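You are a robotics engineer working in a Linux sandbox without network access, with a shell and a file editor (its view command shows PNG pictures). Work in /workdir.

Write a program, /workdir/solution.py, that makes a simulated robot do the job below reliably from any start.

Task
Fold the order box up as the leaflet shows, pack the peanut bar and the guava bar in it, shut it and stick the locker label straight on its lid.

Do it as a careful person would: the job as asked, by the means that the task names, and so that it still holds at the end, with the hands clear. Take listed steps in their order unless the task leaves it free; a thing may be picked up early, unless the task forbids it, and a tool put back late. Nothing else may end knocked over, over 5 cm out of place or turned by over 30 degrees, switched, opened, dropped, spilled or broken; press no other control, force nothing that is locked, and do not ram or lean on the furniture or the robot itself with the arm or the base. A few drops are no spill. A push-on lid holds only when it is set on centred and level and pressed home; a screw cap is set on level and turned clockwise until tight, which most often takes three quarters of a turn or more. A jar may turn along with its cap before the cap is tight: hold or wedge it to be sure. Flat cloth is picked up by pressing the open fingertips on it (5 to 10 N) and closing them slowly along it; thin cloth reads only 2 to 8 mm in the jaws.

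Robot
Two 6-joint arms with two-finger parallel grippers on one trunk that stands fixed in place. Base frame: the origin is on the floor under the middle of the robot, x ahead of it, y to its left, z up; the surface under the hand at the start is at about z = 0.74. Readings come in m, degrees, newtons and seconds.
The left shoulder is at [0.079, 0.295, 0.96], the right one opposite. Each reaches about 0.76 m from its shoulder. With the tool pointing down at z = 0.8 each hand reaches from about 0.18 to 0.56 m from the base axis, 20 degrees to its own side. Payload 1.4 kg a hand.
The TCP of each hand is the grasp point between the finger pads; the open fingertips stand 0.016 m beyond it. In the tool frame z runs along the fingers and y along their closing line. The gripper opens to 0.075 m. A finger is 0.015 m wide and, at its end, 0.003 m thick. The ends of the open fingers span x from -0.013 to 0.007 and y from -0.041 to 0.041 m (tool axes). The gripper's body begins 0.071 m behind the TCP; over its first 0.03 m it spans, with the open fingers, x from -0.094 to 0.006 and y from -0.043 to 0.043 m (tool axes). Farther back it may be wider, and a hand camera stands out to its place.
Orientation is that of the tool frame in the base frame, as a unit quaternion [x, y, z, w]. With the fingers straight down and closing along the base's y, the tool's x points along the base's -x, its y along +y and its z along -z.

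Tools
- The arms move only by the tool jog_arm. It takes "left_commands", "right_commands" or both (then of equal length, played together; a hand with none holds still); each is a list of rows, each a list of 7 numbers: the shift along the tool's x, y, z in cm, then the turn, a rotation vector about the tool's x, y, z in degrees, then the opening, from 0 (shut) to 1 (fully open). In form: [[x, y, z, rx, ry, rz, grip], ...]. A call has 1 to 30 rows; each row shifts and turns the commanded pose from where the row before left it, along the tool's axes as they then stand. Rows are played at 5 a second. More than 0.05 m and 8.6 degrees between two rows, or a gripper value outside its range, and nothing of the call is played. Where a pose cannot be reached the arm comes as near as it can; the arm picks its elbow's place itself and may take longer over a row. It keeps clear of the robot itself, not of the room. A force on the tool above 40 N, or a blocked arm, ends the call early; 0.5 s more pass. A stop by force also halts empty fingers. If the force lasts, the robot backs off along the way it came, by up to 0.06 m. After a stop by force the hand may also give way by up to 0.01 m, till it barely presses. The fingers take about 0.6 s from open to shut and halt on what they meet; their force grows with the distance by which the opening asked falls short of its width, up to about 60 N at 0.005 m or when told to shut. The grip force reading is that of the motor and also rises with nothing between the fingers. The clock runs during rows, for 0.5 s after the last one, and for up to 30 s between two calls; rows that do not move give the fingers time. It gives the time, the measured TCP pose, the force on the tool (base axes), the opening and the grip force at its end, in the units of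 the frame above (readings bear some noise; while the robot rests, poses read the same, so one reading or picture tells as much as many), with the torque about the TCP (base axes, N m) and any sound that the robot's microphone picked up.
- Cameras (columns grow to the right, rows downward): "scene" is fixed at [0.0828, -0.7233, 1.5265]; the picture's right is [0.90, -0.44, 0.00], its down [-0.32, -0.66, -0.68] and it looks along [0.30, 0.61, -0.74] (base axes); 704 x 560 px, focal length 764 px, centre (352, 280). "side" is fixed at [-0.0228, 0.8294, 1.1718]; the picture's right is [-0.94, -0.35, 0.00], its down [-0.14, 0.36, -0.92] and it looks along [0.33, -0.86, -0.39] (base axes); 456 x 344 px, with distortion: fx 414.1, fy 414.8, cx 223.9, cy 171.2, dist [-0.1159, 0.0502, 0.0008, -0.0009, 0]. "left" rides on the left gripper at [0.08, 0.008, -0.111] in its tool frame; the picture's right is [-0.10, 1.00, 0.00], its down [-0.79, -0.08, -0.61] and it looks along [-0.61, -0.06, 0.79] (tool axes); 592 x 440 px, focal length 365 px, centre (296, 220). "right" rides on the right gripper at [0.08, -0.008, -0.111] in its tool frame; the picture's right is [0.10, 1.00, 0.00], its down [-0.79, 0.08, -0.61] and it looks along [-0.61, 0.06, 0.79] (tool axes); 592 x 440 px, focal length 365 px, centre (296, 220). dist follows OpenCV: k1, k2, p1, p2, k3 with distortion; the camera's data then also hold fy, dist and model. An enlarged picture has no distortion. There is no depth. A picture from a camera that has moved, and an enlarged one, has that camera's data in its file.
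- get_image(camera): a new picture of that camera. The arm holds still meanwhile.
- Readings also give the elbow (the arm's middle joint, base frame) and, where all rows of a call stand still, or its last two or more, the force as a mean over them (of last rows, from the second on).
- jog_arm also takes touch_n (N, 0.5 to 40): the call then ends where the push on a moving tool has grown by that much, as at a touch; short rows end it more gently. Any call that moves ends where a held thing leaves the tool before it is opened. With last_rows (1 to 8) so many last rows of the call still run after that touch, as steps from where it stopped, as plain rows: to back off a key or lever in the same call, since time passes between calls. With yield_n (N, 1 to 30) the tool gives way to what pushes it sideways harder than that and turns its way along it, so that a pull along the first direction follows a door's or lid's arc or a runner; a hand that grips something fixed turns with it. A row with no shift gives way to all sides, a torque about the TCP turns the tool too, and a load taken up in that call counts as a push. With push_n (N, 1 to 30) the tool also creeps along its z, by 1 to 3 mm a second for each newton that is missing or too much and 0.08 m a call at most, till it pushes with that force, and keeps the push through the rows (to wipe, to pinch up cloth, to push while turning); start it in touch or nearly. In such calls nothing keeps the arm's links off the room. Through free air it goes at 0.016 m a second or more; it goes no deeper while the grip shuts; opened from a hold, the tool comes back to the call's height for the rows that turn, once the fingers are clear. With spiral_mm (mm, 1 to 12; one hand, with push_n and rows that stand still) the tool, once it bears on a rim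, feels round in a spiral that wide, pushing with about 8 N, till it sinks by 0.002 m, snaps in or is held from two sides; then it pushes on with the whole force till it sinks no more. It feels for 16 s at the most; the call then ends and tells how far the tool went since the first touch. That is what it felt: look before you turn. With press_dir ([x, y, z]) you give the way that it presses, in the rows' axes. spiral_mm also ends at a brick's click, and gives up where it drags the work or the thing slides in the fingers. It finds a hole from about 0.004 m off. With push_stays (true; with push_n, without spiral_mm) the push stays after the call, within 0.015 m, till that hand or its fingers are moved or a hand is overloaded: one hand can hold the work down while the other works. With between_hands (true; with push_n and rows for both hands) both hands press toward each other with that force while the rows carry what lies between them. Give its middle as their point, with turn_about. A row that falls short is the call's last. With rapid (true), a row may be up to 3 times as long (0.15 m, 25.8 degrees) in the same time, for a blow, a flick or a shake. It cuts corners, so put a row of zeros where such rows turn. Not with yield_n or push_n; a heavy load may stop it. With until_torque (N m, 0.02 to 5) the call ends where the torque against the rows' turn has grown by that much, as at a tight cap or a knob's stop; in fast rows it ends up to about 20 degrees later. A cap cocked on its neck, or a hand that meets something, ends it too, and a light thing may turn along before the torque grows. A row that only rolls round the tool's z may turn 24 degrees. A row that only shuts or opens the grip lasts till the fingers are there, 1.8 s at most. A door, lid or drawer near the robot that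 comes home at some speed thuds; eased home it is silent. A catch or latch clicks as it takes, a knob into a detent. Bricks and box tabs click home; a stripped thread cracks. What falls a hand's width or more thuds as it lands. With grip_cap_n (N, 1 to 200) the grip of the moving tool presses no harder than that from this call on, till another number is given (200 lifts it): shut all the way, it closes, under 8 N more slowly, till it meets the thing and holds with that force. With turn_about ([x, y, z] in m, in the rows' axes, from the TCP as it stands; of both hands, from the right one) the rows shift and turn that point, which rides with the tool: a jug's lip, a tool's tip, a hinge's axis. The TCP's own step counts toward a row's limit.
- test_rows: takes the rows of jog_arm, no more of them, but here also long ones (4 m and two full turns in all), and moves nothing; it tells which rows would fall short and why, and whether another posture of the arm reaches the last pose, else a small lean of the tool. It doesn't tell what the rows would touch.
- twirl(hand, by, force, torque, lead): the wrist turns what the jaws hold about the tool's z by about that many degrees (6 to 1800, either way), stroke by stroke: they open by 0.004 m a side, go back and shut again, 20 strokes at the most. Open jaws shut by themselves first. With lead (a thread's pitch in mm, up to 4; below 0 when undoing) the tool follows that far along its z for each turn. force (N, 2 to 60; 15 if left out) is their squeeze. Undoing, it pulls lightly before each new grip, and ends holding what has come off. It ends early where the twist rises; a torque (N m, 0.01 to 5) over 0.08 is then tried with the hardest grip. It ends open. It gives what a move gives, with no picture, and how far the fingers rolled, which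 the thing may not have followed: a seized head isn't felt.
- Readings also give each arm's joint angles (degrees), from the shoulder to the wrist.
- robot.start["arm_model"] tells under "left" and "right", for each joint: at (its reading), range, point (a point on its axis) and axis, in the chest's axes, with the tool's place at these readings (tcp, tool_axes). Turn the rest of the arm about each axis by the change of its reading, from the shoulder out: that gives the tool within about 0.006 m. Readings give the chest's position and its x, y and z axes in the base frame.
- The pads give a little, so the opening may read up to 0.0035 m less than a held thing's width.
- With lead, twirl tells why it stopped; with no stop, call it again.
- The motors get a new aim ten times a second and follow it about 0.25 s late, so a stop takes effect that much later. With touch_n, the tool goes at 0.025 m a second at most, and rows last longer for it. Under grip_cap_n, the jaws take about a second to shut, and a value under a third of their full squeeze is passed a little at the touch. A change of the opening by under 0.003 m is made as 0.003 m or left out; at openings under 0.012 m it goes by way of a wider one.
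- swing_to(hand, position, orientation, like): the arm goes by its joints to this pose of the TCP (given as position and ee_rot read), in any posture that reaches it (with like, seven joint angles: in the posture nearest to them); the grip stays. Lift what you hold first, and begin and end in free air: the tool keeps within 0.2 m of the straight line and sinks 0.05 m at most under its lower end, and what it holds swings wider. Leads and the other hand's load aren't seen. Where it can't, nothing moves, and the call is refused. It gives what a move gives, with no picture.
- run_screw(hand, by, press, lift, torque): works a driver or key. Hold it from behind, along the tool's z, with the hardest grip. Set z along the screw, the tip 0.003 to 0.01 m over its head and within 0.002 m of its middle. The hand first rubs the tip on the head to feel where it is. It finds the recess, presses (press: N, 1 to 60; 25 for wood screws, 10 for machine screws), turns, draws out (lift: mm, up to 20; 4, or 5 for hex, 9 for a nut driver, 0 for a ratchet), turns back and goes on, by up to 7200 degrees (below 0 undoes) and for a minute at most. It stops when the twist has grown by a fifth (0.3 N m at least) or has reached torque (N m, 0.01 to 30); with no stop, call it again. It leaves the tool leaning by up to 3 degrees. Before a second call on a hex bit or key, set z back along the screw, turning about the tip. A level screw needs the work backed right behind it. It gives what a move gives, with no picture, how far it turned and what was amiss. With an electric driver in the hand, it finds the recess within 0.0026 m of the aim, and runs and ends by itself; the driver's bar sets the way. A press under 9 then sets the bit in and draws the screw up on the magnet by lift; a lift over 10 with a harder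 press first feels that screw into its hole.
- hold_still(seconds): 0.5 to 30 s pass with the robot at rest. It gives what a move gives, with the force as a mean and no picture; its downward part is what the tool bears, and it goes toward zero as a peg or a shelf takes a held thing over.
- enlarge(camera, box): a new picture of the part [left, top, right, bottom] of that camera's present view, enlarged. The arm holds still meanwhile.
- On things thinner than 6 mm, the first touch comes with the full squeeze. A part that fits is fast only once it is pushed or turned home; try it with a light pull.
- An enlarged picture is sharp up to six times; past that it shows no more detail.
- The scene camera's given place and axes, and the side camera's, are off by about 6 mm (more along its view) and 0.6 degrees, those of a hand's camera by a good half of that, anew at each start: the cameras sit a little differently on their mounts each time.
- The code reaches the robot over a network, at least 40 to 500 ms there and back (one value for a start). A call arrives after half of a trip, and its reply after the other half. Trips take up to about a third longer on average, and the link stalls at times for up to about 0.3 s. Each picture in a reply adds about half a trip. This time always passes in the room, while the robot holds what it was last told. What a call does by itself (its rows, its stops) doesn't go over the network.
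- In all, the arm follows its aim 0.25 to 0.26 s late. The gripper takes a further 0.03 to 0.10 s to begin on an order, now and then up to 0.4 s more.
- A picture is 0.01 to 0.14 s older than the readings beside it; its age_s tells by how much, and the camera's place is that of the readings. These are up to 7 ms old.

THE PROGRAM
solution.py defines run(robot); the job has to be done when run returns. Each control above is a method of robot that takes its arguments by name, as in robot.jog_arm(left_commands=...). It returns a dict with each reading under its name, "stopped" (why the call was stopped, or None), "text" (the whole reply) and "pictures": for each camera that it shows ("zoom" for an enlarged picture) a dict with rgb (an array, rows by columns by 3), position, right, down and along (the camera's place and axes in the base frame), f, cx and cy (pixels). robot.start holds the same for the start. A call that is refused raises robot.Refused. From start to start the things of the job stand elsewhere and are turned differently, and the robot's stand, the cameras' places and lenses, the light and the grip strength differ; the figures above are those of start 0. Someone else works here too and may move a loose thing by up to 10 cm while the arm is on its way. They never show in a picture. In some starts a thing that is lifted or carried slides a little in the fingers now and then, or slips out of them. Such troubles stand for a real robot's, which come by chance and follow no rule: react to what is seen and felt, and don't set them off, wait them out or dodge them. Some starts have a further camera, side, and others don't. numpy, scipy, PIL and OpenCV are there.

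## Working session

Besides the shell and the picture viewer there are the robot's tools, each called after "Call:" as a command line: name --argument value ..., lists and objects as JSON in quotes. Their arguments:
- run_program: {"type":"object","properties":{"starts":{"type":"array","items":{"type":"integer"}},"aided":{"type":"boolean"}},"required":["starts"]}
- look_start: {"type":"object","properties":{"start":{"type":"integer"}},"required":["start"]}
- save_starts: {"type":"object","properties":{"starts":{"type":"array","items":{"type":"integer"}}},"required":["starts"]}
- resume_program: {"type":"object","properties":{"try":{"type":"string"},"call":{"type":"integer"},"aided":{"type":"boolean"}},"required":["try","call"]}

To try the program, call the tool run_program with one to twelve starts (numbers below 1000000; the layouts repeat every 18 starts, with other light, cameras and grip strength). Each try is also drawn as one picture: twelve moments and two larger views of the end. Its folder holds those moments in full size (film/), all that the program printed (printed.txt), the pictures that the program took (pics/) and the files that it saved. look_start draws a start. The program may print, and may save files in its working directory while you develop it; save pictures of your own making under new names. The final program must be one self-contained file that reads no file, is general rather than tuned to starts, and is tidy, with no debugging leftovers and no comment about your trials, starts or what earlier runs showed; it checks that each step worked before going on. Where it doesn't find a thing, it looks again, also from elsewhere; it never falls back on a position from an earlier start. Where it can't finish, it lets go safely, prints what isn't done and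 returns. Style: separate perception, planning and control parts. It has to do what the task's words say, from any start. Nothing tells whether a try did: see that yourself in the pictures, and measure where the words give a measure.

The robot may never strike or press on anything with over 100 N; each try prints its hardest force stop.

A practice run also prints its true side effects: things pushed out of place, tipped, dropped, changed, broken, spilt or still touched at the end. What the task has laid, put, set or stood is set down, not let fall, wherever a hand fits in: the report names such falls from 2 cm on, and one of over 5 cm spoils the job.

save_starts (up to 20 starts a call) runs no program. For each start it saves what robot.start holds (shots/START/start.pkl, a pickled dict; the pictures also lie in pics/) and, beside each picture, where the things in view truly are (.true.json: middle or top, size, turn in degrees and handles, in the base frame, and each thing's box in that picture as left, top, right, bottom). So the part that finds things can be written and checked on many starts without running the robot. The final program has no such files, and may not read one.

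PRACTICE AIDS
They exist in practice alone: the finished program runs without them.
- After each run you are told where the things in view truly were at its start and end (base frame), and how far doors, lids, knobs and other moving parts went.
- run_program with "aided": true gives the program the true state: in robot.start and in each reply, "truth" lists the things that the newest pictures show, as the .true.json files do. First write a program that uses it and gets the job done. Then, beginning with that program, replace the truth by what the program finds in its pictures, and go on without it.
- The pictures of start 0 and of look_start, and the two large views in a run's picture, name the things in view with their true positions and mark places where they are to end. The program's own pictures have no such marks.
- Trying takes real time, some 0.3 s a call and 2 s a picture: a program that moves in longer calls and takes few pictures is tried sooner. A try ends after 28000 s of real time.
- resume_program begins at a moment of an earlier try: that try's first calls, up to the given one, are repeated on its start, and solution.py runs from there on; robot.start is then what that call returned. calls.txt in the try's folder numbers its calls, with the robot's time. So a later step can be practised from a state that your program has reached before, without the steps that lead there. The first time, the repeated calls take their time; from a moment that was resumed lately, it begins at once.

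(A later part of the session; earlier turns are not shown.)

Call:
resume_program --try "092_start7" --call 713 --aided true

```text
start 7: the program ran to its end; ended at 1231 s after 56 calls; force stops 0; side effects: ob box lid is still touched; picture: runs/093_start7/film.png
truly, at the start (base frame, m): order box middle [0.375, -0.113, 0.741], turned -105.0 degrees; peanut bar middle [0.368, 0.25, 0.748], turned 167.0 degrees; order box inside top [0.379, -0.114, 0.743], turned -105.0 degrees; guava bar middle [0.535, 0.125, 0.748], turned -66.0 degrees; locker label middle [0.565, -0.361, 0.815], turned -119.0 degrees; order box right outer wall middle [0.344, -0.231, 0.741], turned to -0.0 degrees (shut 90.0, open 0.0); order box right wall top middle [0.335, -0.263, 0.741], turned to 0.0 degrees (shut 90.0, open 0.0); order box right front ear middle [0.264, -0.203, 0.741], turned to -0.0 degrees (shut 90.0, open 0.0); order box right inner wall middle [0.327, -0.294, 0.741], turned to 0.0 degrees (shut 90.0, open 0.0); order box right back ear middle [0.427, -0.246, 0.741], turned to 0.0 degrees (shut 90.0, open 0.0); order box front wall middle [0.292, -0.091, 0.741], turned to 0.0 degrees (shut 90.0, open 0.0); order box back wall middle [0.458, -0.135, 0.741], turned to -0.0 degrees (shut 90.0, open 0.0); order box left front ear middle [0.323, 0.019, 0.741], turned to -0.0 degrees (shut 90.0, open 0.0); order box right lid wing middle [0.513, -0.256, 0.741], turned to 0.0 degrees (shut 90.0, open 0.0); order box left outer wall middle [0.406, 0.005, 0.741], turned to -0.0 degrees (shut 90.0, open 0.0); order box left wall top middle [0.414, 0.037, 0.741], turned to 0.0 degrees (shut 90.0, open 0.0)
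truly, at the end (base frame, m): order box middle [0.387, 0.025, 0.741], turned -85.0 degrees; peanut bar middle [0.394, -0.005, 0.751], turned 95.0 degrees; order box inside top [0.391, 0.025, 0.743], turned -85.0 degrees; guava bar middle [0.384, 0.057, 0.751], turned -85.0 degrees; locker label middle [0.565, -0.361, 0.815], turned -119.0 degrees; order box tuck flap middle [0.337, 0.021, 0.814], turned to 103.3 degrees (shut 90.0, open 0.0); order box lid middle [0.391, 0.025, 0.819], turned to 67.7 degrees (shut 90.0, open 0.0); order box right lid wing middle [0.389, -0.055, 0.8], turned to 96.5 degrees (shut 90.0, open 0.0); order box front wall middle [0.33, 0.02, 0.77], turned to 89.4 degrees (shut 90.0, open 0.0); order box right wall top middle [0.394, -0.065, 0.799], turned to 90.7 degrees (shut 90.0, open 0.0); order box right inner wall middle [0.394, -0.061, 0.771], turned to 88.6 degrees (shut 90.0, open 0.0); order box right outer wall middle [0.395, -0.068, 0.771], turned to 89.5 degrees (shut 90.0, open 0.0); order box left lid wing middle [0.376, 0.104, 0.8], turned to 96.5 degrees (shut 90.0, open 0.0); order box back wall middle [0.443, 0.029, 0.771], turned to 91.2 degrees (shut 90.0, open 0.0); order box left wall top middle [0.379, 0.115, 0.799], turned to 93.5 degrees (shut 90.0, open 0.0); order box left front ear middle [0.348, 0.112, 0.769], turned to 89.5 degrees (shut 90.0, open 0.0)
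truly, parts that move: order box right outer wall turns from 90 (shut) to 0 (open) degrees: -0 at the start, -0 to 89.5 on the way, 89.5 at the end; order box right wall top turns from 90 (shut) to 0 (open) degrees: 0 at the start, 0 to 90.8 on the way, 90.7 at the end; order box right front ear turns from 90 (shut) to 0 (open) degrees: -0 at the start, -0 to 89.5 on the way, 89.5 at the end; order box right inner wall turns from 90 (shut) to 0 (open) degrees: 0 at the start, 0 to 88.6 on the way, 88.6 at the end; order box right back ear turns from 90 (shut) to 0 (open) degrees: 0 at the start, 0 to 0 on the way, 0 at the end; order box front wall turns from 90 (shut) to 0 (open) degrees: 0 at the start, 0 to 91.3 on the way, 89.4 at the end; order box back wall turns from 90 (shut) to 0 (open) degrees: -0 at the start, -0 to 91.3 on the way, 91.2 at the end; order box left front ear turns from 90 (shut) to 0 (open) degrees: -0 at the start, -0 to 89.5 on the way, 89.5 at the end
```

```bash
cd /workdir && cut -d' ' -f1,3- runs/093*/log.txt | tr -s ' ' | sed 's/ tip [^ ]*//; s/\.[0-9],/,/g; s/ t0$//' | cut -c1-130
```

```text
713 == 19 shutting the lid (real 0 cpu 1)
713 # lid_shuts L 25 c0.2 
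733 look 0.92 box 383,21,3.9 lid=75 tuck=129
740 look 0.84 lid=67 tuck=103(!119)
748 look 0.89 tuck=103(!114)
748 # lid_shuts R 25 c0.4 front:5@2
752 look 0.89 tuck=103(!112) li=90?
762 look 0.90 box 387,22,4.6 lid=85
769 look 0.90 box 389,23,4.9 lid=68 tuck=103(!96)
769 EXC Failure("it didn't hold") [('attempt', 2347), ('expect', 2300)]
769 end real 141 cpu 5 pics 407
```

```bash
cd /workdir && wc -l src/*.py dev/*.py
```

```text
   208 src/a_geom.py
    88 src/b_model.py
    58 src/c0_world.py
   234 src/c2_vision.py
   147 src/c3_things.py
    72 src/c4_armmodel.py
   264 src/d_plan.py
    16 src/f0_poses.py
   349 src/f1_moves.py
   227 src/f2_moves.py
   111 src/f3_places.py
   167 src/g0_body.py
   129 src/g1_hands.py
   181 src/g2_eyes.py
   370 src/h_job.py
    30 dev/a_util.py
   214 dev/b_harness.py
    28 dev/c_replay.py
  2893 total
```

```bash
cd /workdir && cat src/h_job.py
```

```text
# ==============================================================================================
# THE JOB
# ==============================================================================================

ON_BACK_WALL = partial(press_holds, spots=[(100, v, 1.5) for v in (-75, -40, 40, 75)])
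ON_BOTTOM = partial(press_holds, spots=[(25, v, 1.5, 90) for v in (-100, -50, 50, 100)])
ON_SIDE_PANELS = partial(press_holds, spots=[(10, -190, 1.5, 0), (10, 190, 1.5, 0)])
ON_SIDES = partial(press_holds, spots=[(10, -190, 1.5, 0), (10, 190, 1.5, 0), *((0, v, 1.5, 90) for v in (-100, -60, 60, 100))])

FRONT = ["front", "left front ear", "right front ear"]
BITTEN = FRONT + ["bottom"]
WALLS = {"front": (front_wall_folds, FRONT), "back": (back_wall_folds, ["tuck", "lid", "back"])}
EARS = ["left back ear", "left front ear", "right back ear", "right front ear"]
LABEL_BALLS = chain_of_balls((-25, 0, 15, 18), (25, 0, 15, 18), 3)
SHUT = {"lid": 91.0, "tuck": 90.0}
TRIES = 4


def expect(condition, otherwise):
    if not condition:
        raise Failure(otherwise)


class Job:
    def __init__(self, robot):
        self.world = World()
        self.hands = Hands(Body(robot), self.world)
        self.eyes, self.planner = Eyes(self.hands), self.hands.planner
        self.surveyed = self.label_taken = self.labelled = False

    def stages(self):
        """What is to be done, how it is done, and how to tell that it is."""
        def bent(name, least):
            return lambda: self.world.angles[name] >= least

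        return [("finding the things", self.find_things, lambda: self.surveyed),
                ("breaking the creases", self.break_creases, bent("front", 18)),
                ("front wall", partial(self.raise_wall, "front"), bent("front", 85)),
                ("back wall", partial(self.raise_wall, "back"), bent("back", 85)),
                *((ear, partial(self.fold_ear, ear), bent(ear, least)) for least in (70, 84) for ear in EARS),
                *((side + " side wall", partial(self.roll_side, side), partial(self.is_latched, side)) for side in SIDES),
                *(("packing the " + bar, partial(self.pack, bar), partial(self.is_packed, bar)) for bar in BARS),
                ("tuck flap", self.fold_tuck, bent("tuck", 88)),
                *((side + " wing", partial(self.fold_wing, side), bent(side + " wing", 88)) for side in SIDES),
                ("shutting the lid", self.shut_lid, bent("lid", 82)),
                ("laying the label", self.lay_label, self.is_label_laid),
                ("pressing the label on", self.press_label, lambda: self.labelled)]

    def is_latched(self, side):
        return side + " inner" in self.world.fast

    def is_packed(self, name):
        return name not in self.world.bars

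    def is_label_laid(self):
        return self.label_taken and self.eyes.label_on(lid_middle(self.world)) is not None

    def attempt(self, what, act, is_done):
        """Works at a stage until it is done; after a try that fails, the hands are freed and the box is seen afresh."""
        for tries_left in reversed(range(TRIES)):
            try:
                if tries_left < TRIES - 1:
                    self.free_hands()
                    if self.surveyed:
                        self.eyes.look(reach=15)
                if not is_done():
                    act()
                return expect(is_done(), "it didn't hold")
            except Failure:
                if not tries_left:
                    raise

    def free_hands(self):
        hands = self.hands
        for side in sorted(SIDES, key=lambda side: bool(hands.holding) and hands.holding.side == side):
            hands.withdraw(side)
        hands.park(*SIDES)

    def prepare(self, ways, touched, holds=None):
        """Chooses among the ways to make a move on the box and those to hold it meanwhile, takes the hold
        and brings the other hand to its start. Gives the move for the box as it is seen from there."""
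        world, hands = self.world, self.hands

        def approached(move):
            hands.approach(move)
            self.eyes.look([*self.eyes.fixed, move.side])
            return apart(world.box, planned) < 0.01 and replace(move, steps=moved(move.steps, world.box @ inv(planned)))

        for _ in range(TRIES):
            planned = world.box
            if holds:
                move, hold = self.planner.best_with_hold(ways(world), touched, hands.with_present(holds(world)))
            else:
                move, hold = self.planner.best(ways(world), touched), None
            if not hands.has_hold(hold):
                hands.let_go()
                hold = hold and approached(hold)
                if hold:
                    hands.take_hold(hold)
                if (holds and not hold) or "bottom" in world.worked:
                    continue
            move = approached(move)
            if move:
                return move
            hands.let_go()
        raise Failure("the box doesn't stay where it is")

    def make(self, ways, touched, holds=None):
        move = self.prepare(ways, touched, holds)
        self.hands.lead(move.side, move.steps)
        self.eyes.look()

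    def keep_in_place(self, yaw=0.0):
        """Takes the box back to its work place if it has got away from there and a hand can get at it."""
        goal = slid(work_place(self.world), (0, 0, yaw))
        (distance, angle), ways = gap(self.world.box, goal), partial(box_returns, goal=goal)
        if (distance > 0.02 or angle > 6) and self.planner.least_cost(ways(self.world), FRONT) < 4:
            move = self.prepare(ways, FRONT)
            self.hands.lead(move.side, move.steps)
            self.eyes.look(reach=15)

    def find_things(self):
        self.hands.park(*SIDES)
        self.eyes.find_blank()
        self.eyes.survey()
        self.eyes.measure_arms()
        self.eyes.survey()
        self.surveyed = True

    def first_place_cost(self, box):
        world = copy(self.world)
        world.box, world.bars = box, {}
        try:
            move, _ = Planner(world, self.hands.arms).best_with_hold(first_folds(world, work_place(world)), BITTEN, ON_BACK_WALL(world))
        except Failure:
            return np.inf
        return move.cost + first_place_costs(world, [box])[0]

    def place_blank(self):
        """Moves the bars out of the way and slides the flat blank to where its first fold can be made."""
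        world = self.world
        least, goal = min(((self.first_place_cost(box), box) for box in first_places(world)), key=lambda entry: entry[0])
        for strokes in range(14):
            course = blank_course(world, goal)
            is_placed = self.first_place_cost(world.box) < least + 1.5 + 0.3 * strokes
            points = needed_room(world, [world.box] if is_placed else course)
            name = min(BARS, key=lambda bar: bar_room(world.bars[bar], points))
            if bar_room(world.bars[name], points) < 0.008:
                self.shift_bar(name, points)
            elif is_placed:
                return
            else:
                self.slide_blank(course[:4])
            self.eyes.look(reach=20)
        raise Failure("the flat box doesn't slide into place")

    def slide_blank(self, course):
        world, hands = self.world, self.hands
        left = self.planner.best(slides(world, course, "left"), ())
        right = self.planner.best_beside(slides(world, course, "right"), (), left)
        for move in (left, right):
            hands.travel(move.side, move.steps[0].tip, 0.0)
        if self.eyes.look(list(self.eyes.fixed)) < 0.008:
            hands.body.follow(left=left.steps, right=right.steps)
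            world.box = course[-1]

    def break_creases(self):
        world, hands = self.world, self.hands
        self.place_blank()
        goal = work_place(world)
        move = self.prepare(partial(first_folds, goal=goal), BITTEN, ON_BACK_WALL)
        bite, fold, carry = sections(move)
        hands.lead(move.side, bite)
        self.eyes.look()
        expect(world.angles["bottom"] > 2, "the finger slipped off the front edge")
        hands.lead(move.side, fold)
        hands.let_go()
        hands.park(OTHER[move.side])
        self.eyes.look()
        expect(world.angles["bottom"] > 20, "the front wall isn't in the fingers")
        hands.lead(move.side, carry)
        self.eyes.look(reach=15)

    def raise_wall(self, name):
        """Bends a wall so far over that it springs back to upright."""
        world, hands, (ways, touched) = self.world, self.hands, WALLS[name]
        self.keep_in_place()
        move = self.prepare(partial(ways, goal=EARS_LANDED), touched, ON_BOTTOM if name == "front" else ON_SIDE_PANELS)
        (bending, release), planned, force = sections(move), world.box, 8.0

        def press(force, lead=0.0):
            return wall_press(world, name, moved(bending, world.box @ inv(planned))[-1], force, lead)

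        hands.lead(move.side, bending)
        while force < 27:
            hands.lead(move.side, [press(force, 3.0)])
            self.eyes.look()
            lack = UPRIGHT / KEPT - world.angles[name]
            if lack < 1.8:
                break
            force += np.clip(lack / 2.2, 1.0, 2.8)
        hands.lead(move.side, [replace(press(force / 2), dwell=SETTING)] + moved(release, world.box @ inv(planned)))
        self.eyes.look()

    def fold_ear(self, name):
        self.keep_in_place()
        self.make(partial(ear_folds, name=name, goal=150), [name], ON_SIDES)

    def straighten_walls(self, holds):
        for name, (ways, touched) in WALLS.items():
            for goal in (92, 96):
                if self.world.angles[name] < UPRIGHT - 2.5:
                    self.make(partial(ways, goal=goal), touched, holds)

    def roll_side(self, side):
        world, body, other, panels = self.world, self.hands.body, OTHER[side], side_panels(side)
        self.keep_in_place()
        if self.is_latched(other):
            holds = partial(side_holds, side=other)
        else:
            holds = partial(press_holds, spots=[(u, SIGN[other] * 93, 1.5, 90) for u in (0, 12, 25)])
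        if "click" not in body.heard:
            if world.angles[panels[0]] < 8:
                self.make(partial(side_lifts, side=side), panels[:3], holds)
                expect(world.angles[panels[0]] >= 8, "the finger slipped off the side panel's edge")
            if not self.is_latched(other):
                self.straighten_walls(holds)
            self.make(partial(side_rolls, side=side), panels, holds)
            expect(world.angles[panels[0]] > 80, "the side wall sprang back")
        self.make(partial(top_presses, side=side), panels)
        expect("click" in body.heard, "the tabs didn't click into their slots")
        world.angles.update(dict.fromkeys(panels, 90.0))
        world.fast, body.heard = world.fast | set(panels), ""

    def reach_for(self, name, place, ways, touched):
        """Brings a hand to the start of the best way to take a thing. Gives that move for the
        thing as it is seen from there, and the thing's pose."""
        for _ in range(TRIES):
            planned, move = place, self.planner.best(ways(place), touched)
            self.hands.approach(move)
            place = self.eyes.locate(name, planned, [move.side])
            if apart(place, planned, 0.04) < 0.012:
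                taking, rest = sections(move)
                return replace(move, steps=moved(taking, place @ inv(planned)) + rest), place
        raise Failure("the %s doesn't stay where it is" % name)

    def carry_bar(self, name, ways, into_box=False):
        """Takes a bar to where the best of the ways leads, and tells the pose that it should then have."""
        world, hands = self.world, self.hands
        move, world.bars[name] = self.reach_for(name, world.bars[name], ways, [name])
        (taking, laying), side, arm = sections(move), move.side, hands.arms[move.side]
        hands.lead(side, taking)
        expect(0.04 < arm.opening < 0.058, "the %s isn't in the fingers" % name)
        world.carried, planned, held = name, world.box, inv(taking[-2].tip) @ world.bars[name]
        load = np.column_stack([apply(held, BAR_BALLS[:, :3]), BAR_BALLS[:, 3]])
        try:
            hands.travel(side, laying[0].tip, load=load)
            if into_box:
                self.eyes.look()
                laying = moved(laying, world.box @ inv(planned))
        except Failure:
            hands.travel(side, taking[-1].tip, load=load)
            hands.lead(side, [Step(taking[-2].tip, pace=0.004)])
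            raise
        finally:
            world.carried = None
        expect(arm.opening > 0.01, "the %s slipped out of the fingers" % name)
        hands.lead(side, laying)
        return next(step.tip for step in laying if step.squeeze) @ held

    def shift_bar(self, name, points):
        laid = self.carry_bar(name, partial(bar_shifts, goals=bar_rests(self.world, name, points)))
        self.hands.park(*SIDES)
        self.world.bars[name] = self.eyes.locate(name, laid)

    def pack(self, name):
        world, across = self.world, (-32, 32)[BARS.index(name)]
        self.keep_in_place()
        self.hands.park(*SIDES)
        world.bars.update({bar: self.eyes.locate(bar, place) for bar, place in world.bars.items()})
        for _ in range(2):
            if self.planner.least_cost(bar_packs(world, world.bars[name], across), [name]) > 5:
                self.shift_bar(name, around(world.corners(), 0.04) * [1, 1, 0] + TABLE * Z)
        self.carry_bar(name, partial(bar_packs, world, across=across), into_box=True)
        expect(self.eyes.is_in_box(name), "the %s isn't seen in the box" % name)
        del world.bars[name]

    def fold_tuck(self):
        self.keep_in_place()
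        if self.world.angles["tuck"] < 48:
            self.make(partial(tuck_folds, goal=122), ["tuck"])
            expect(self.world.angles["tuck"] >= 48, "the tuck flap sprang back")
        self.make(tuck_flattenings, ["tuck", "lid"])

    def fold_wing(self, side):
        self.keep_in_place()
        self.make(partial(wing_folds, side=side, goal=165), [side + " wing"], partial(front_holds, side=OTHER[side]))

    def label_cost(self, yaw):
        """How hard it would be to get the label onto the shut box if that were turned so."""
        world = copy(self.world)
        world.box, world.angles = slid(work_place(world), (0, 0, yaw)), {**world.angles, **SHUT}
        return Planner(world, self.hands.arms).least_cost(label_takes(world, world.label), ["feeder", "lid"]) + (yaw / 40) ** 2

    def shut_lid(self):
        world, hands = self.world, self.hands
        self.keep_in_place(min((0, 15, 30, 45, -15, -30), key=self.label_cost))
        move = self.prepare(lid_shuts, ["tuck", "lid"])
        tucking, pressing = sections(move)
        hands.lead(move.side, tucking)
        planned = world.box
        self.eyes.look(reach=15)
        expect(world.angles["lid"] > 64 and world.angles["tuck"] > 92, "the tuck flap isn't inside the front wall")
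        hands.lead(move.side, moved(pressing, world.box @ inv(planned)))
        self.eyes.look(reach=12)

    def bring_label(self, side, held):
        """Takes the label over the lid and tells the pose of its strip in the hand, which is expected to be as given."""
        for _ in range(3):
            self.hands.travel(side, label_laying(self.world, side, held).steps[0].tip, load=LABEL_BALLS)
            self.hands.park(OTHER[side])
            tip = self.hands.arms[side].tip
            seen = self.eyes.held_strip(tip @ held)
            expect(seen is not None, "the label isn't in the fingers")
            held, turn = inv(tip) @ seen, gap(seen, tip @ held)[1]
            if turn < 7:
                break
        self.eyes.look()
        return held

    def lay_label(self):
        world, hands, eyes = self.world, self.hands, self.eyes
        world.angles, world.fast = {**world.angles, **SHUT}, set(NAMES)
        move, _ = self.reach_for("label", world.label, partial(label_takes, world), ["feeder", "lid"])
        side, self.label_taken = move.side, True
        hands.lead(side, sections(move)[0])
        laying = label_laying(world, side, self.bring_label(side, inv(label_grip(*move.note)) @ HANGING_STRIP))
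        hold = self.planner.best_beside(label_holds(world, OTHER[side]), ["lid"], laying, 0.08)
        down, out = sections(laying)
        hands.lead(side, down)
        hands.travel(hold.side, hold.steps[0].tip, 0.0)
        hands.take_hold(hold)
        hands.lead(side, out)
        hands.park(side)
        hands.let_go()
        hands.park(hold.side)
        eyes.look()

    def press_label(self):
        self.make(label_presses, ["lid"])
        self.hands.park(*SIDES)
        lid = lid_middle(self.world)
        label = self.eyes.label_on(lid)
        expect(label is not None and apart(label, lid) < 0.015, "the label isn't seen straight on the lid")
        self.labelled = True


def run(robot):
    job = Job(robot)
    stages = job.stages()
    try:
        while stages:
            job.attempt(*stages[0])
            stages.pop(0)
    except (Failure, robot.Refused) as failure:
        print("Stopped at '%s': %s. Not done: %s." % (stages[0][0], failure, ", ".join(stage[0] for stage in stages)))
        try:
            job.free_hands()
        except (Failure, robot.Refused) as failure:
            print("The hands aren't clear: %s." % failure)
```

```bash
cd /workdir && cat src/f2_moves.py
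```

```text
BAR_BALLS = np.vstack([chain_of_balls((-34, y, 0, 10), (34, y, 0, 10), 4) for y in (-17, 17)])


def bar_grips(bar, hand_leans):
    """Ways to take a bar by its long sides: the tip pose in the bar's frame, and the steps up to the lift."""
    for side, turn, lean in product(SIDES, (0, 180), hand_leans):
        held = standing(hand(0, lean), np.array([-0.005, 0, -0.004]), 0.06)
        grasp = bar @ pose(rot(Z, turn)) @ held
        yield side, lean, held, [Step(drawn_back(grasp, 0.075), WIDEST), Step(drawn_back(grasp, 0.025), WIDEST, exact=True),
                                 Step(grasp, WIDEST, pace=0.005), Step(grasp, squeeze=5.0),
                                 Step(shifted(grasp, 0.015 * Z), check=True)]


def bar_packs(world, bar, across):
    """Ways to lay a bar from front to back in the tray, this many mm left of its middle. The hand
    leans toward the robot there, so that it clears the lid."""
    moves = []
    for side, lean, held, steps in bar_grips(bar, [(-30, 0), (-36, 0)]):
        def laid(back, height, opening=0.0, inward=0.0, **more):
            place = np.array([back, across - np.sign(across) * inward, height + 10]) * MM
            return Step(world.box @ pose(p=place) @ held, opening, **more)

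        steps = steps + [laid(-2, 80, inward=10), laid(-2, 66, inward=5, exact=True), laid(0, 8), laid(9, 4, pace=0.004),
                         laid(9, 0, push=-3 * Z, pace=0.003), laid(9, 0), laid(9, 0, 0.06, squeeze=FULL_GRIP),
                         laid(2, 25, 0.06), laid(-6, 80, 0.06, 10)]
        moves.append(Move(side, steps, (lean[0] / 60) ** 2, lean))
    return moves


def bar_shifts(bar, goals):
    """Ways to put a bar down elsewhere on the table; each goal comes with its cost."""
    moves = []
    for side, lean, held, steps in bar_grips(bar, list(product((-45, -30, -15, 0, 15, 25), (0, -12, 12)))):
        for cost, goal in goals:
            laid = goal @ held
            ending = [Step(shifted(laid, 0.015 * Z)), Step(laid, push=-3 * Z, pace=0.004), Step(laid),
                      Step(laid, WIDEST, squeeze=FULL_GRIP), Step(shifted(laid, 0.05 * Z), WIDEST)]
            moves.append(Move(side, steps + ending, cost + (lean[0] / 40) ** 2 + (lean[1] / 10) ** 2, (lean, goal[:2, 3])))
    return moves


# A wing's angle, and the left hand's heading and lean as it sweeps it there, under the tuck flap
WING_SWEEP = [(0, -70, 0, 60), (55, -70, -10, 62), (110, -72, -22, 68), (165, -78, -26, 77)]


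def wing_folds(world, side, goal):
    name, mirror = side + " wing", SIGN[side]
    course, moves = there_and_back(world.angles[name], goal, 22), []
    states = [{name: angle, "lid": world.angles["lid"] + 8 * effort * cos(angle * 0.75)} for angle, effort, _ in course]
    frames = [world.frames(**state)[name] for state in states]
    for turn, upright in product((0, -20, 20), (0, 18)):
        steps = []
        for (angle, effort, is_goal), state, frame in zip(course, states, frames):
            heading, ahead, out = looked_up(WING_SWEEP, angle)
            out -= np.interp(angle, [55, 120], [upright, 0])
            tip = pose(world.box[:3, :3] @ hand(mirror * (heading + turn), (ahead, mirror * out)), apply(frame, [0.158, mirror * 0.117, 0]))
            steps.append(Step(against(frame, name, tip, -frame[:3, 2])[0], 0.0, 2.8 * effort * frame[:3, 2], state,
                              dwell=is_goal * SETTING, tracked=effort == 1))
        first, last = (shifted(steps[i].tip, -0.015 * frames[i][:3, 2]) for i in (0, -1))
        clear = 0.04 * mirror * world.box[:3, 1] + 0.02 * Z
        steps = [Step(shifted(first, clear)), Step(first, exact=True)] + steps
        steps += [Step(tip, angles=steps[-1].angles) for tip in (last, shifted(last, clear))]
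        moves.append(Move(side, steps, abs(turn) / 40 + upright / 50, (turn, upright)))
    return moves


def tuck_folds(world, goal):
    """Ways to pinch the tuck flap of the upright lid and bend it forward; the upper finger alone then
    presses it on, along the lid, so that the lid's own crease stays as it is."""
    leaning = {"lid": -3.0}
    upright, hinge, moves, start = Hinge(world, "tuck"), Hinge(world, "tuck", **leaning), [], world.angles["tuck"]
    for side, flip, slant, along in product(SIDES, (1, -1), (15, 30, 45), (0, 20, 40)):
        finger = OuterFinger(hinge, 53.4, -SIGN[side] * along, flip, -SIGN[side] * slant)

        def pressing(angle, force, **more):
            tilt, overlap, opening, back = (np.interp(angle, [100, goal], ends) for ends in ((16, 22), (19, 24), (20, 32), (0.1, 0.4)))
            step = finger.under(angle, tilt, overlap, opening, pace=0.005, **more)
            return replace(step, push=force * (back * world.box[:3, 0] - Z))

        grip = Step(pose(astride(upright, start, flip, finger.slant), upright.point(finger.along, 39, start)))
        steps = [Step(drawn_back(grip.tip, 0.05), 0.04), Step(grip.tip, 0.04, exact=True), grip, grip]
        folds = carried(world, "tuck", grip, [{"tuck": a, **leaning} for a in span(start, 80, 21)[1:]])
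        steps += [replace(step, push=-6.5 * sin(step.angles["tuck"]) * Z) for step in folds]
        steps += [pressing(105, 6), pressing(goal, 5.5, dwell=3.0), pressing(95, 1.5), pressing(70, 0)]
        steps += [replace(steps[-1], tip=drawn_back(shifted(steps[-1].tip, 0.008 * Z), by)) for by in (0.0, 0.05)]
        moves.append(Move(side, steps, (slant / 60) ** 2, (flip, slant, along)))
    return moves


@dataclass
class Wedge:
    """A hand astride the ridge between the lid and its bent tuck flap, leaning to its own side by the slant."""
    world: World
    side: str
    slant: float

    def facing(self, lean):
        """The hand's orientation, leaning toward the box's front, and the way from its front finger to its rear one."""
        mirror = SIGN[self.side]
        R = self.world.box[:3, :3] @ rot(Y, -lean) @ hand(-90 * mirror, (0, self.slant * mirror))
        return R, mirror * R[:, 1]

    def on(self, name, beyond, state):
        """The point of a panel's outside that lies this many mm beyond the ridge, and the way into the panel there."""
        frame = self.world.frames(**state)[name]
        return apply(frame, np.array([223.6 + beyond, SIGN[self.side] * 28, -1.5]) * MM), frame[:3, 2]

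    def step(self, lid, tuck, spare=0.0, push=0.0, clear=0.0, radius=30.0, **more):
        """The front finger bears on the tuck flap at this radius; the rear one keeps the spare mm from the lid."""
        state, lean = {"lid": lid, "tuck": tuck}, max(lid - 38, 0)
        (R, rearward), (front, _), (ridge, inward) = self.facing(lean), self.on("tuck", radius, state), self.on("lid", 0, state)
        opening = min((ridge - front) @ inward / (rearward @ inward) + spare * MM, WIDEST)
        push = push * self.world.box[:3, :3] @ [sin(lean / 2), 0, -cos(lean / 2)]
        return Step(pose(R, front + rearward * opening / 2 + clear * MM * Z), opening, push, state, 0.005, **more)

    def pressing(self, lid, push, lean=-4.0, opening=0.064, clear=0.0, **more):
        """The rear finger bears on the lid."""
        state, (R, rearward) = {"lid": lid, "tuck": 100.0}, self.facing(lean)
        return Step(pose(R, self.on("lid", -32, state)[0] - opening / 2 * rearward + clear * MM * Z), opening, -push * Z, state, 0.005, **more)


def wedges(world):
    return [Wedge(world, side, slant) for side, slant in product(SIDES, (15, 25, 35))]


def tuck_flattenings(world):
    """Ways to fold the bent tuck flap flat against the upright lid, so that it springs back to more than square."""
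    moves, lid, tuck = [], world.angles["lid"], world.angles["tuck"]
    for wedge in wedges(world):
        at = partial(wedge.step, lid)
        steps = [at(tuck, 25, clear=35), at(tuck, 25, clear=15, exact=True)]
        steps += [at(bent, spare, push, radius=radius, tracked=True)
                  for bent, spare, push, radius in ((tuck + 15, 15, 2.5, 28), (110, 4, 4, 28), (130, 0, 4, 34), (145, 0, 3, 42))]
        flat = at(176, radius=42)
        wide = replace(at(100, 12, radius=50), tip=shifted(flat.tip, -0.02 * world.box[:3, 0]), opening=0.07)
        steps += [at(160, 0, 1.5, radius=42), flat, replace(flat, opening=0.0, squeeze=15.0), replace(flat, opening=0.0, dwell=SETTING),
                  replace(flat, opening=0.016, squeeze=FULL_GRIP), wide, replace(wide, tip=shifted(wide.tip, 0.065 * Z))]
        moves.append(Move(wedge.side, steps, abs(wedge.slant - 20) / 30, wedge.slant))
    return moves


def lid_shuts(world):
    """Ways to shut the lid: one finger bends the tuck flap far in, the other closes on the lid behind
    it, and the two carry that wedge down until the flap is inside the front wall. The rear finger
    then presses the lid home."""
    moves, lid, tuck = [], max(world.angles["lid"], 0.0), world.angles["tuck"]
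    for wedge in wedges(world):
        at = partial(wedge.step, radius=25.0)
        steps = [at(lid, tuck, 25, clear=35), at(lid, tuck, 25, clear=15, exact=True), at(lid + 4, 106, 10, 1.5, tracked=True)]
        steps += [at(down, 114, 0, np.interp(down, [20, 60], [2.5, 1.8]), tracked=True) for down in span(min(lid + 16, 60), 71, 16)]
        steps[-1].check = True
        steps += [wedge.pressing(74, 2, 18, 0.046), wedge.pressing(76, 2, 5), wedge.pressing(80, 2), wedge.pressing(90, 3),
                  wedge.pressing(91, 10, dwell=SETTING), wedge.pressing(90, 0), wedge.pressing(90, 0, clear=50)]
        moves.append(Move(wedge.side, steps, abs(wedge.slant - 25) / 30, wedge.slant))
    return moves


PINCH = np.array([-0.009, 0.0, 0.0])  # where the fingers meet on the label
HANGING_STRIP = turn_about(PINCH, Y, 30) @ inv(STRIP_TO_LABEL)  # and about where its coloured strip then droops to


def label_grip(angle, flip, slant):
    """In the label's frame, the tip pose that pinches its near edge by the faces, with the hand raised by the angle."""
    return pose(rot(Y, angle - 90) @ hand(-90 * flip, (0, slant)), PINCH)


def lid_middle(world):
    return pose(world.box[:3, :3], apply(world.frames()["lid"], [0.1689, 0, -CARD / 2]))


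def on_lower_finger(tip, opening, **more):
    """The step at which the lower of the two open fingers is where the shut ones are in this pose."""
    return Step(shifted(tip, opening / 2 * tip[:3, 1] * np.sign(tip[2, 1])), opening, **more)


def label_takes(world, label):
    """Ways to get a finger under the part of the label that stands out from the feeder, to pinch it
    and to peel it off; each ends in the pose in which that grip lays it on the lid."""
    moves = []
    for side, way in product(SIDES, product((40, 48, 56), (1, -1), (0, -15, -30, 15, 30))):
        grip, wide = label_grip(*way), 29 / cos(way[0])

        def at(x, z, opening=0.0, **more):
            return on_lower_finger(label @ shifted(grip, np.array([x, 0, z]) * MM), opening * MM, **more)

        steps = [at(-35, 25, wide), at(-26, -19, wide), at(0, -19, wide, exact=True), at(0, -9, wide * 0.55, pace=0.004),
                 at(0, -4, 10, pace=0.003), at(0, -4, 10), at(1, -1, 0), at(1, -1, squeeze=25.0), at(0, 14, pace=0.003),
                 at(-10, 45, pace=0.004, check=True), Step(shifted(lid_middle(world) @ grip, 0.05 * Z)), Step(lid_middle(world) @ grip)]
        moves.append(Move(side, steps, ((way[0] - 35) / 18) ** 2 + (way[2] / 30) ** 2, way))
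    return moves


def label_laying(world, side, held):
    """The steps that lay down a label whose strip has this pose in the hand: its far edge comes first, and the
    rest is turned down about that. Then those that draw the lower finger out from under it."""
    lid, tip = lid_middle(world), pose(HANGING_STRIP[:3, :3]) @ inv(held)
    (x, y, z), R = tip[:3, 3], tip[:3, :3]
    length, droop = np.hypot(x, z) + 0.005, np.degrees(np.arctan2(z, -x))
    arc = [lid @ pose(R, (0.023 - length * cos(angle), y, length * sin(angle))) for angle in np.linspace(droop, 5, 4)]
    out = shifted(arc[-1], -0.028 * unit(arc[-1][:3, 2] * [1, 1, 0] + lid[:3, 0]))
    return Move(side, [Step(shifted(arc[0], 0.025 * Z)), Step(shifted(arc[0], 0.012 * Z), exact=True),
                       *(Step(tip, pace=0.003) for tip in arc), Step(arc[-1], push=-2 * Z, check=True),
                       on_lower_finger(arc[-1], 0.01), on_lower_finger(arc[-1], 0.01, squeeze=FULL_GRIP),
                       on_lower_finger(out, 0.01, pace=0.003), on_lower_finger(drawn_back(out, 0.03), 0.01)])


def label_holds(world, side):
    """Ways to press the label's far part on the lid while the other hand still has its near edge."""
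    moves, lid = [], lid_middle(world)
    for heading, ahead, out in product((-120, -90, -60, -30, 0), (0, 12, 24), (25, 40, 52)):
        tip = lid @ standing(hand(SIGN[side] * heading, (ahead, SIGN[side] * out)), np.array([0.012, SIGN[side] * 0.024, 0]))
        steps = [Step(drawn_back(tip, 0.045)), Step(shifted(tip, 0.008 * Z), exact=True), Step(tip, pace=0.003), Step(tip, push=-6 * Z)]
        moves.append(Move(side, steps, (out / 80) ** 2, (heading, ahead, out)))
    return moves


def label_presses(world):
    """Ways to press the label on all over, from its middle outward, with both fingertips."""
    moves, lid = [], lid_middle(world)
    for side, lean in product(SIDES, (0, -12, -24)):
        steps = []
        for opening, row in product((0.008, 0.027, 0.046, 0.064), (0.0, 0.015, -0.015)):
            tip = lid @ standing(hand(0, (lean, 0)), row * X)
            above = Step(shifted(tip, 0.008 * Z), opening)
            steps += [replace(above, exact=not steps), Step(tip, opening, pace=0.004), *[Step(tip, opening, -7 * Z)] * 3, above, above]
        moves.append(Move(side, [Step(shifted(steps[0].tip, 0.03 * Z))] + steps, (lean / 16) ** 2, lean))
    return moves
```

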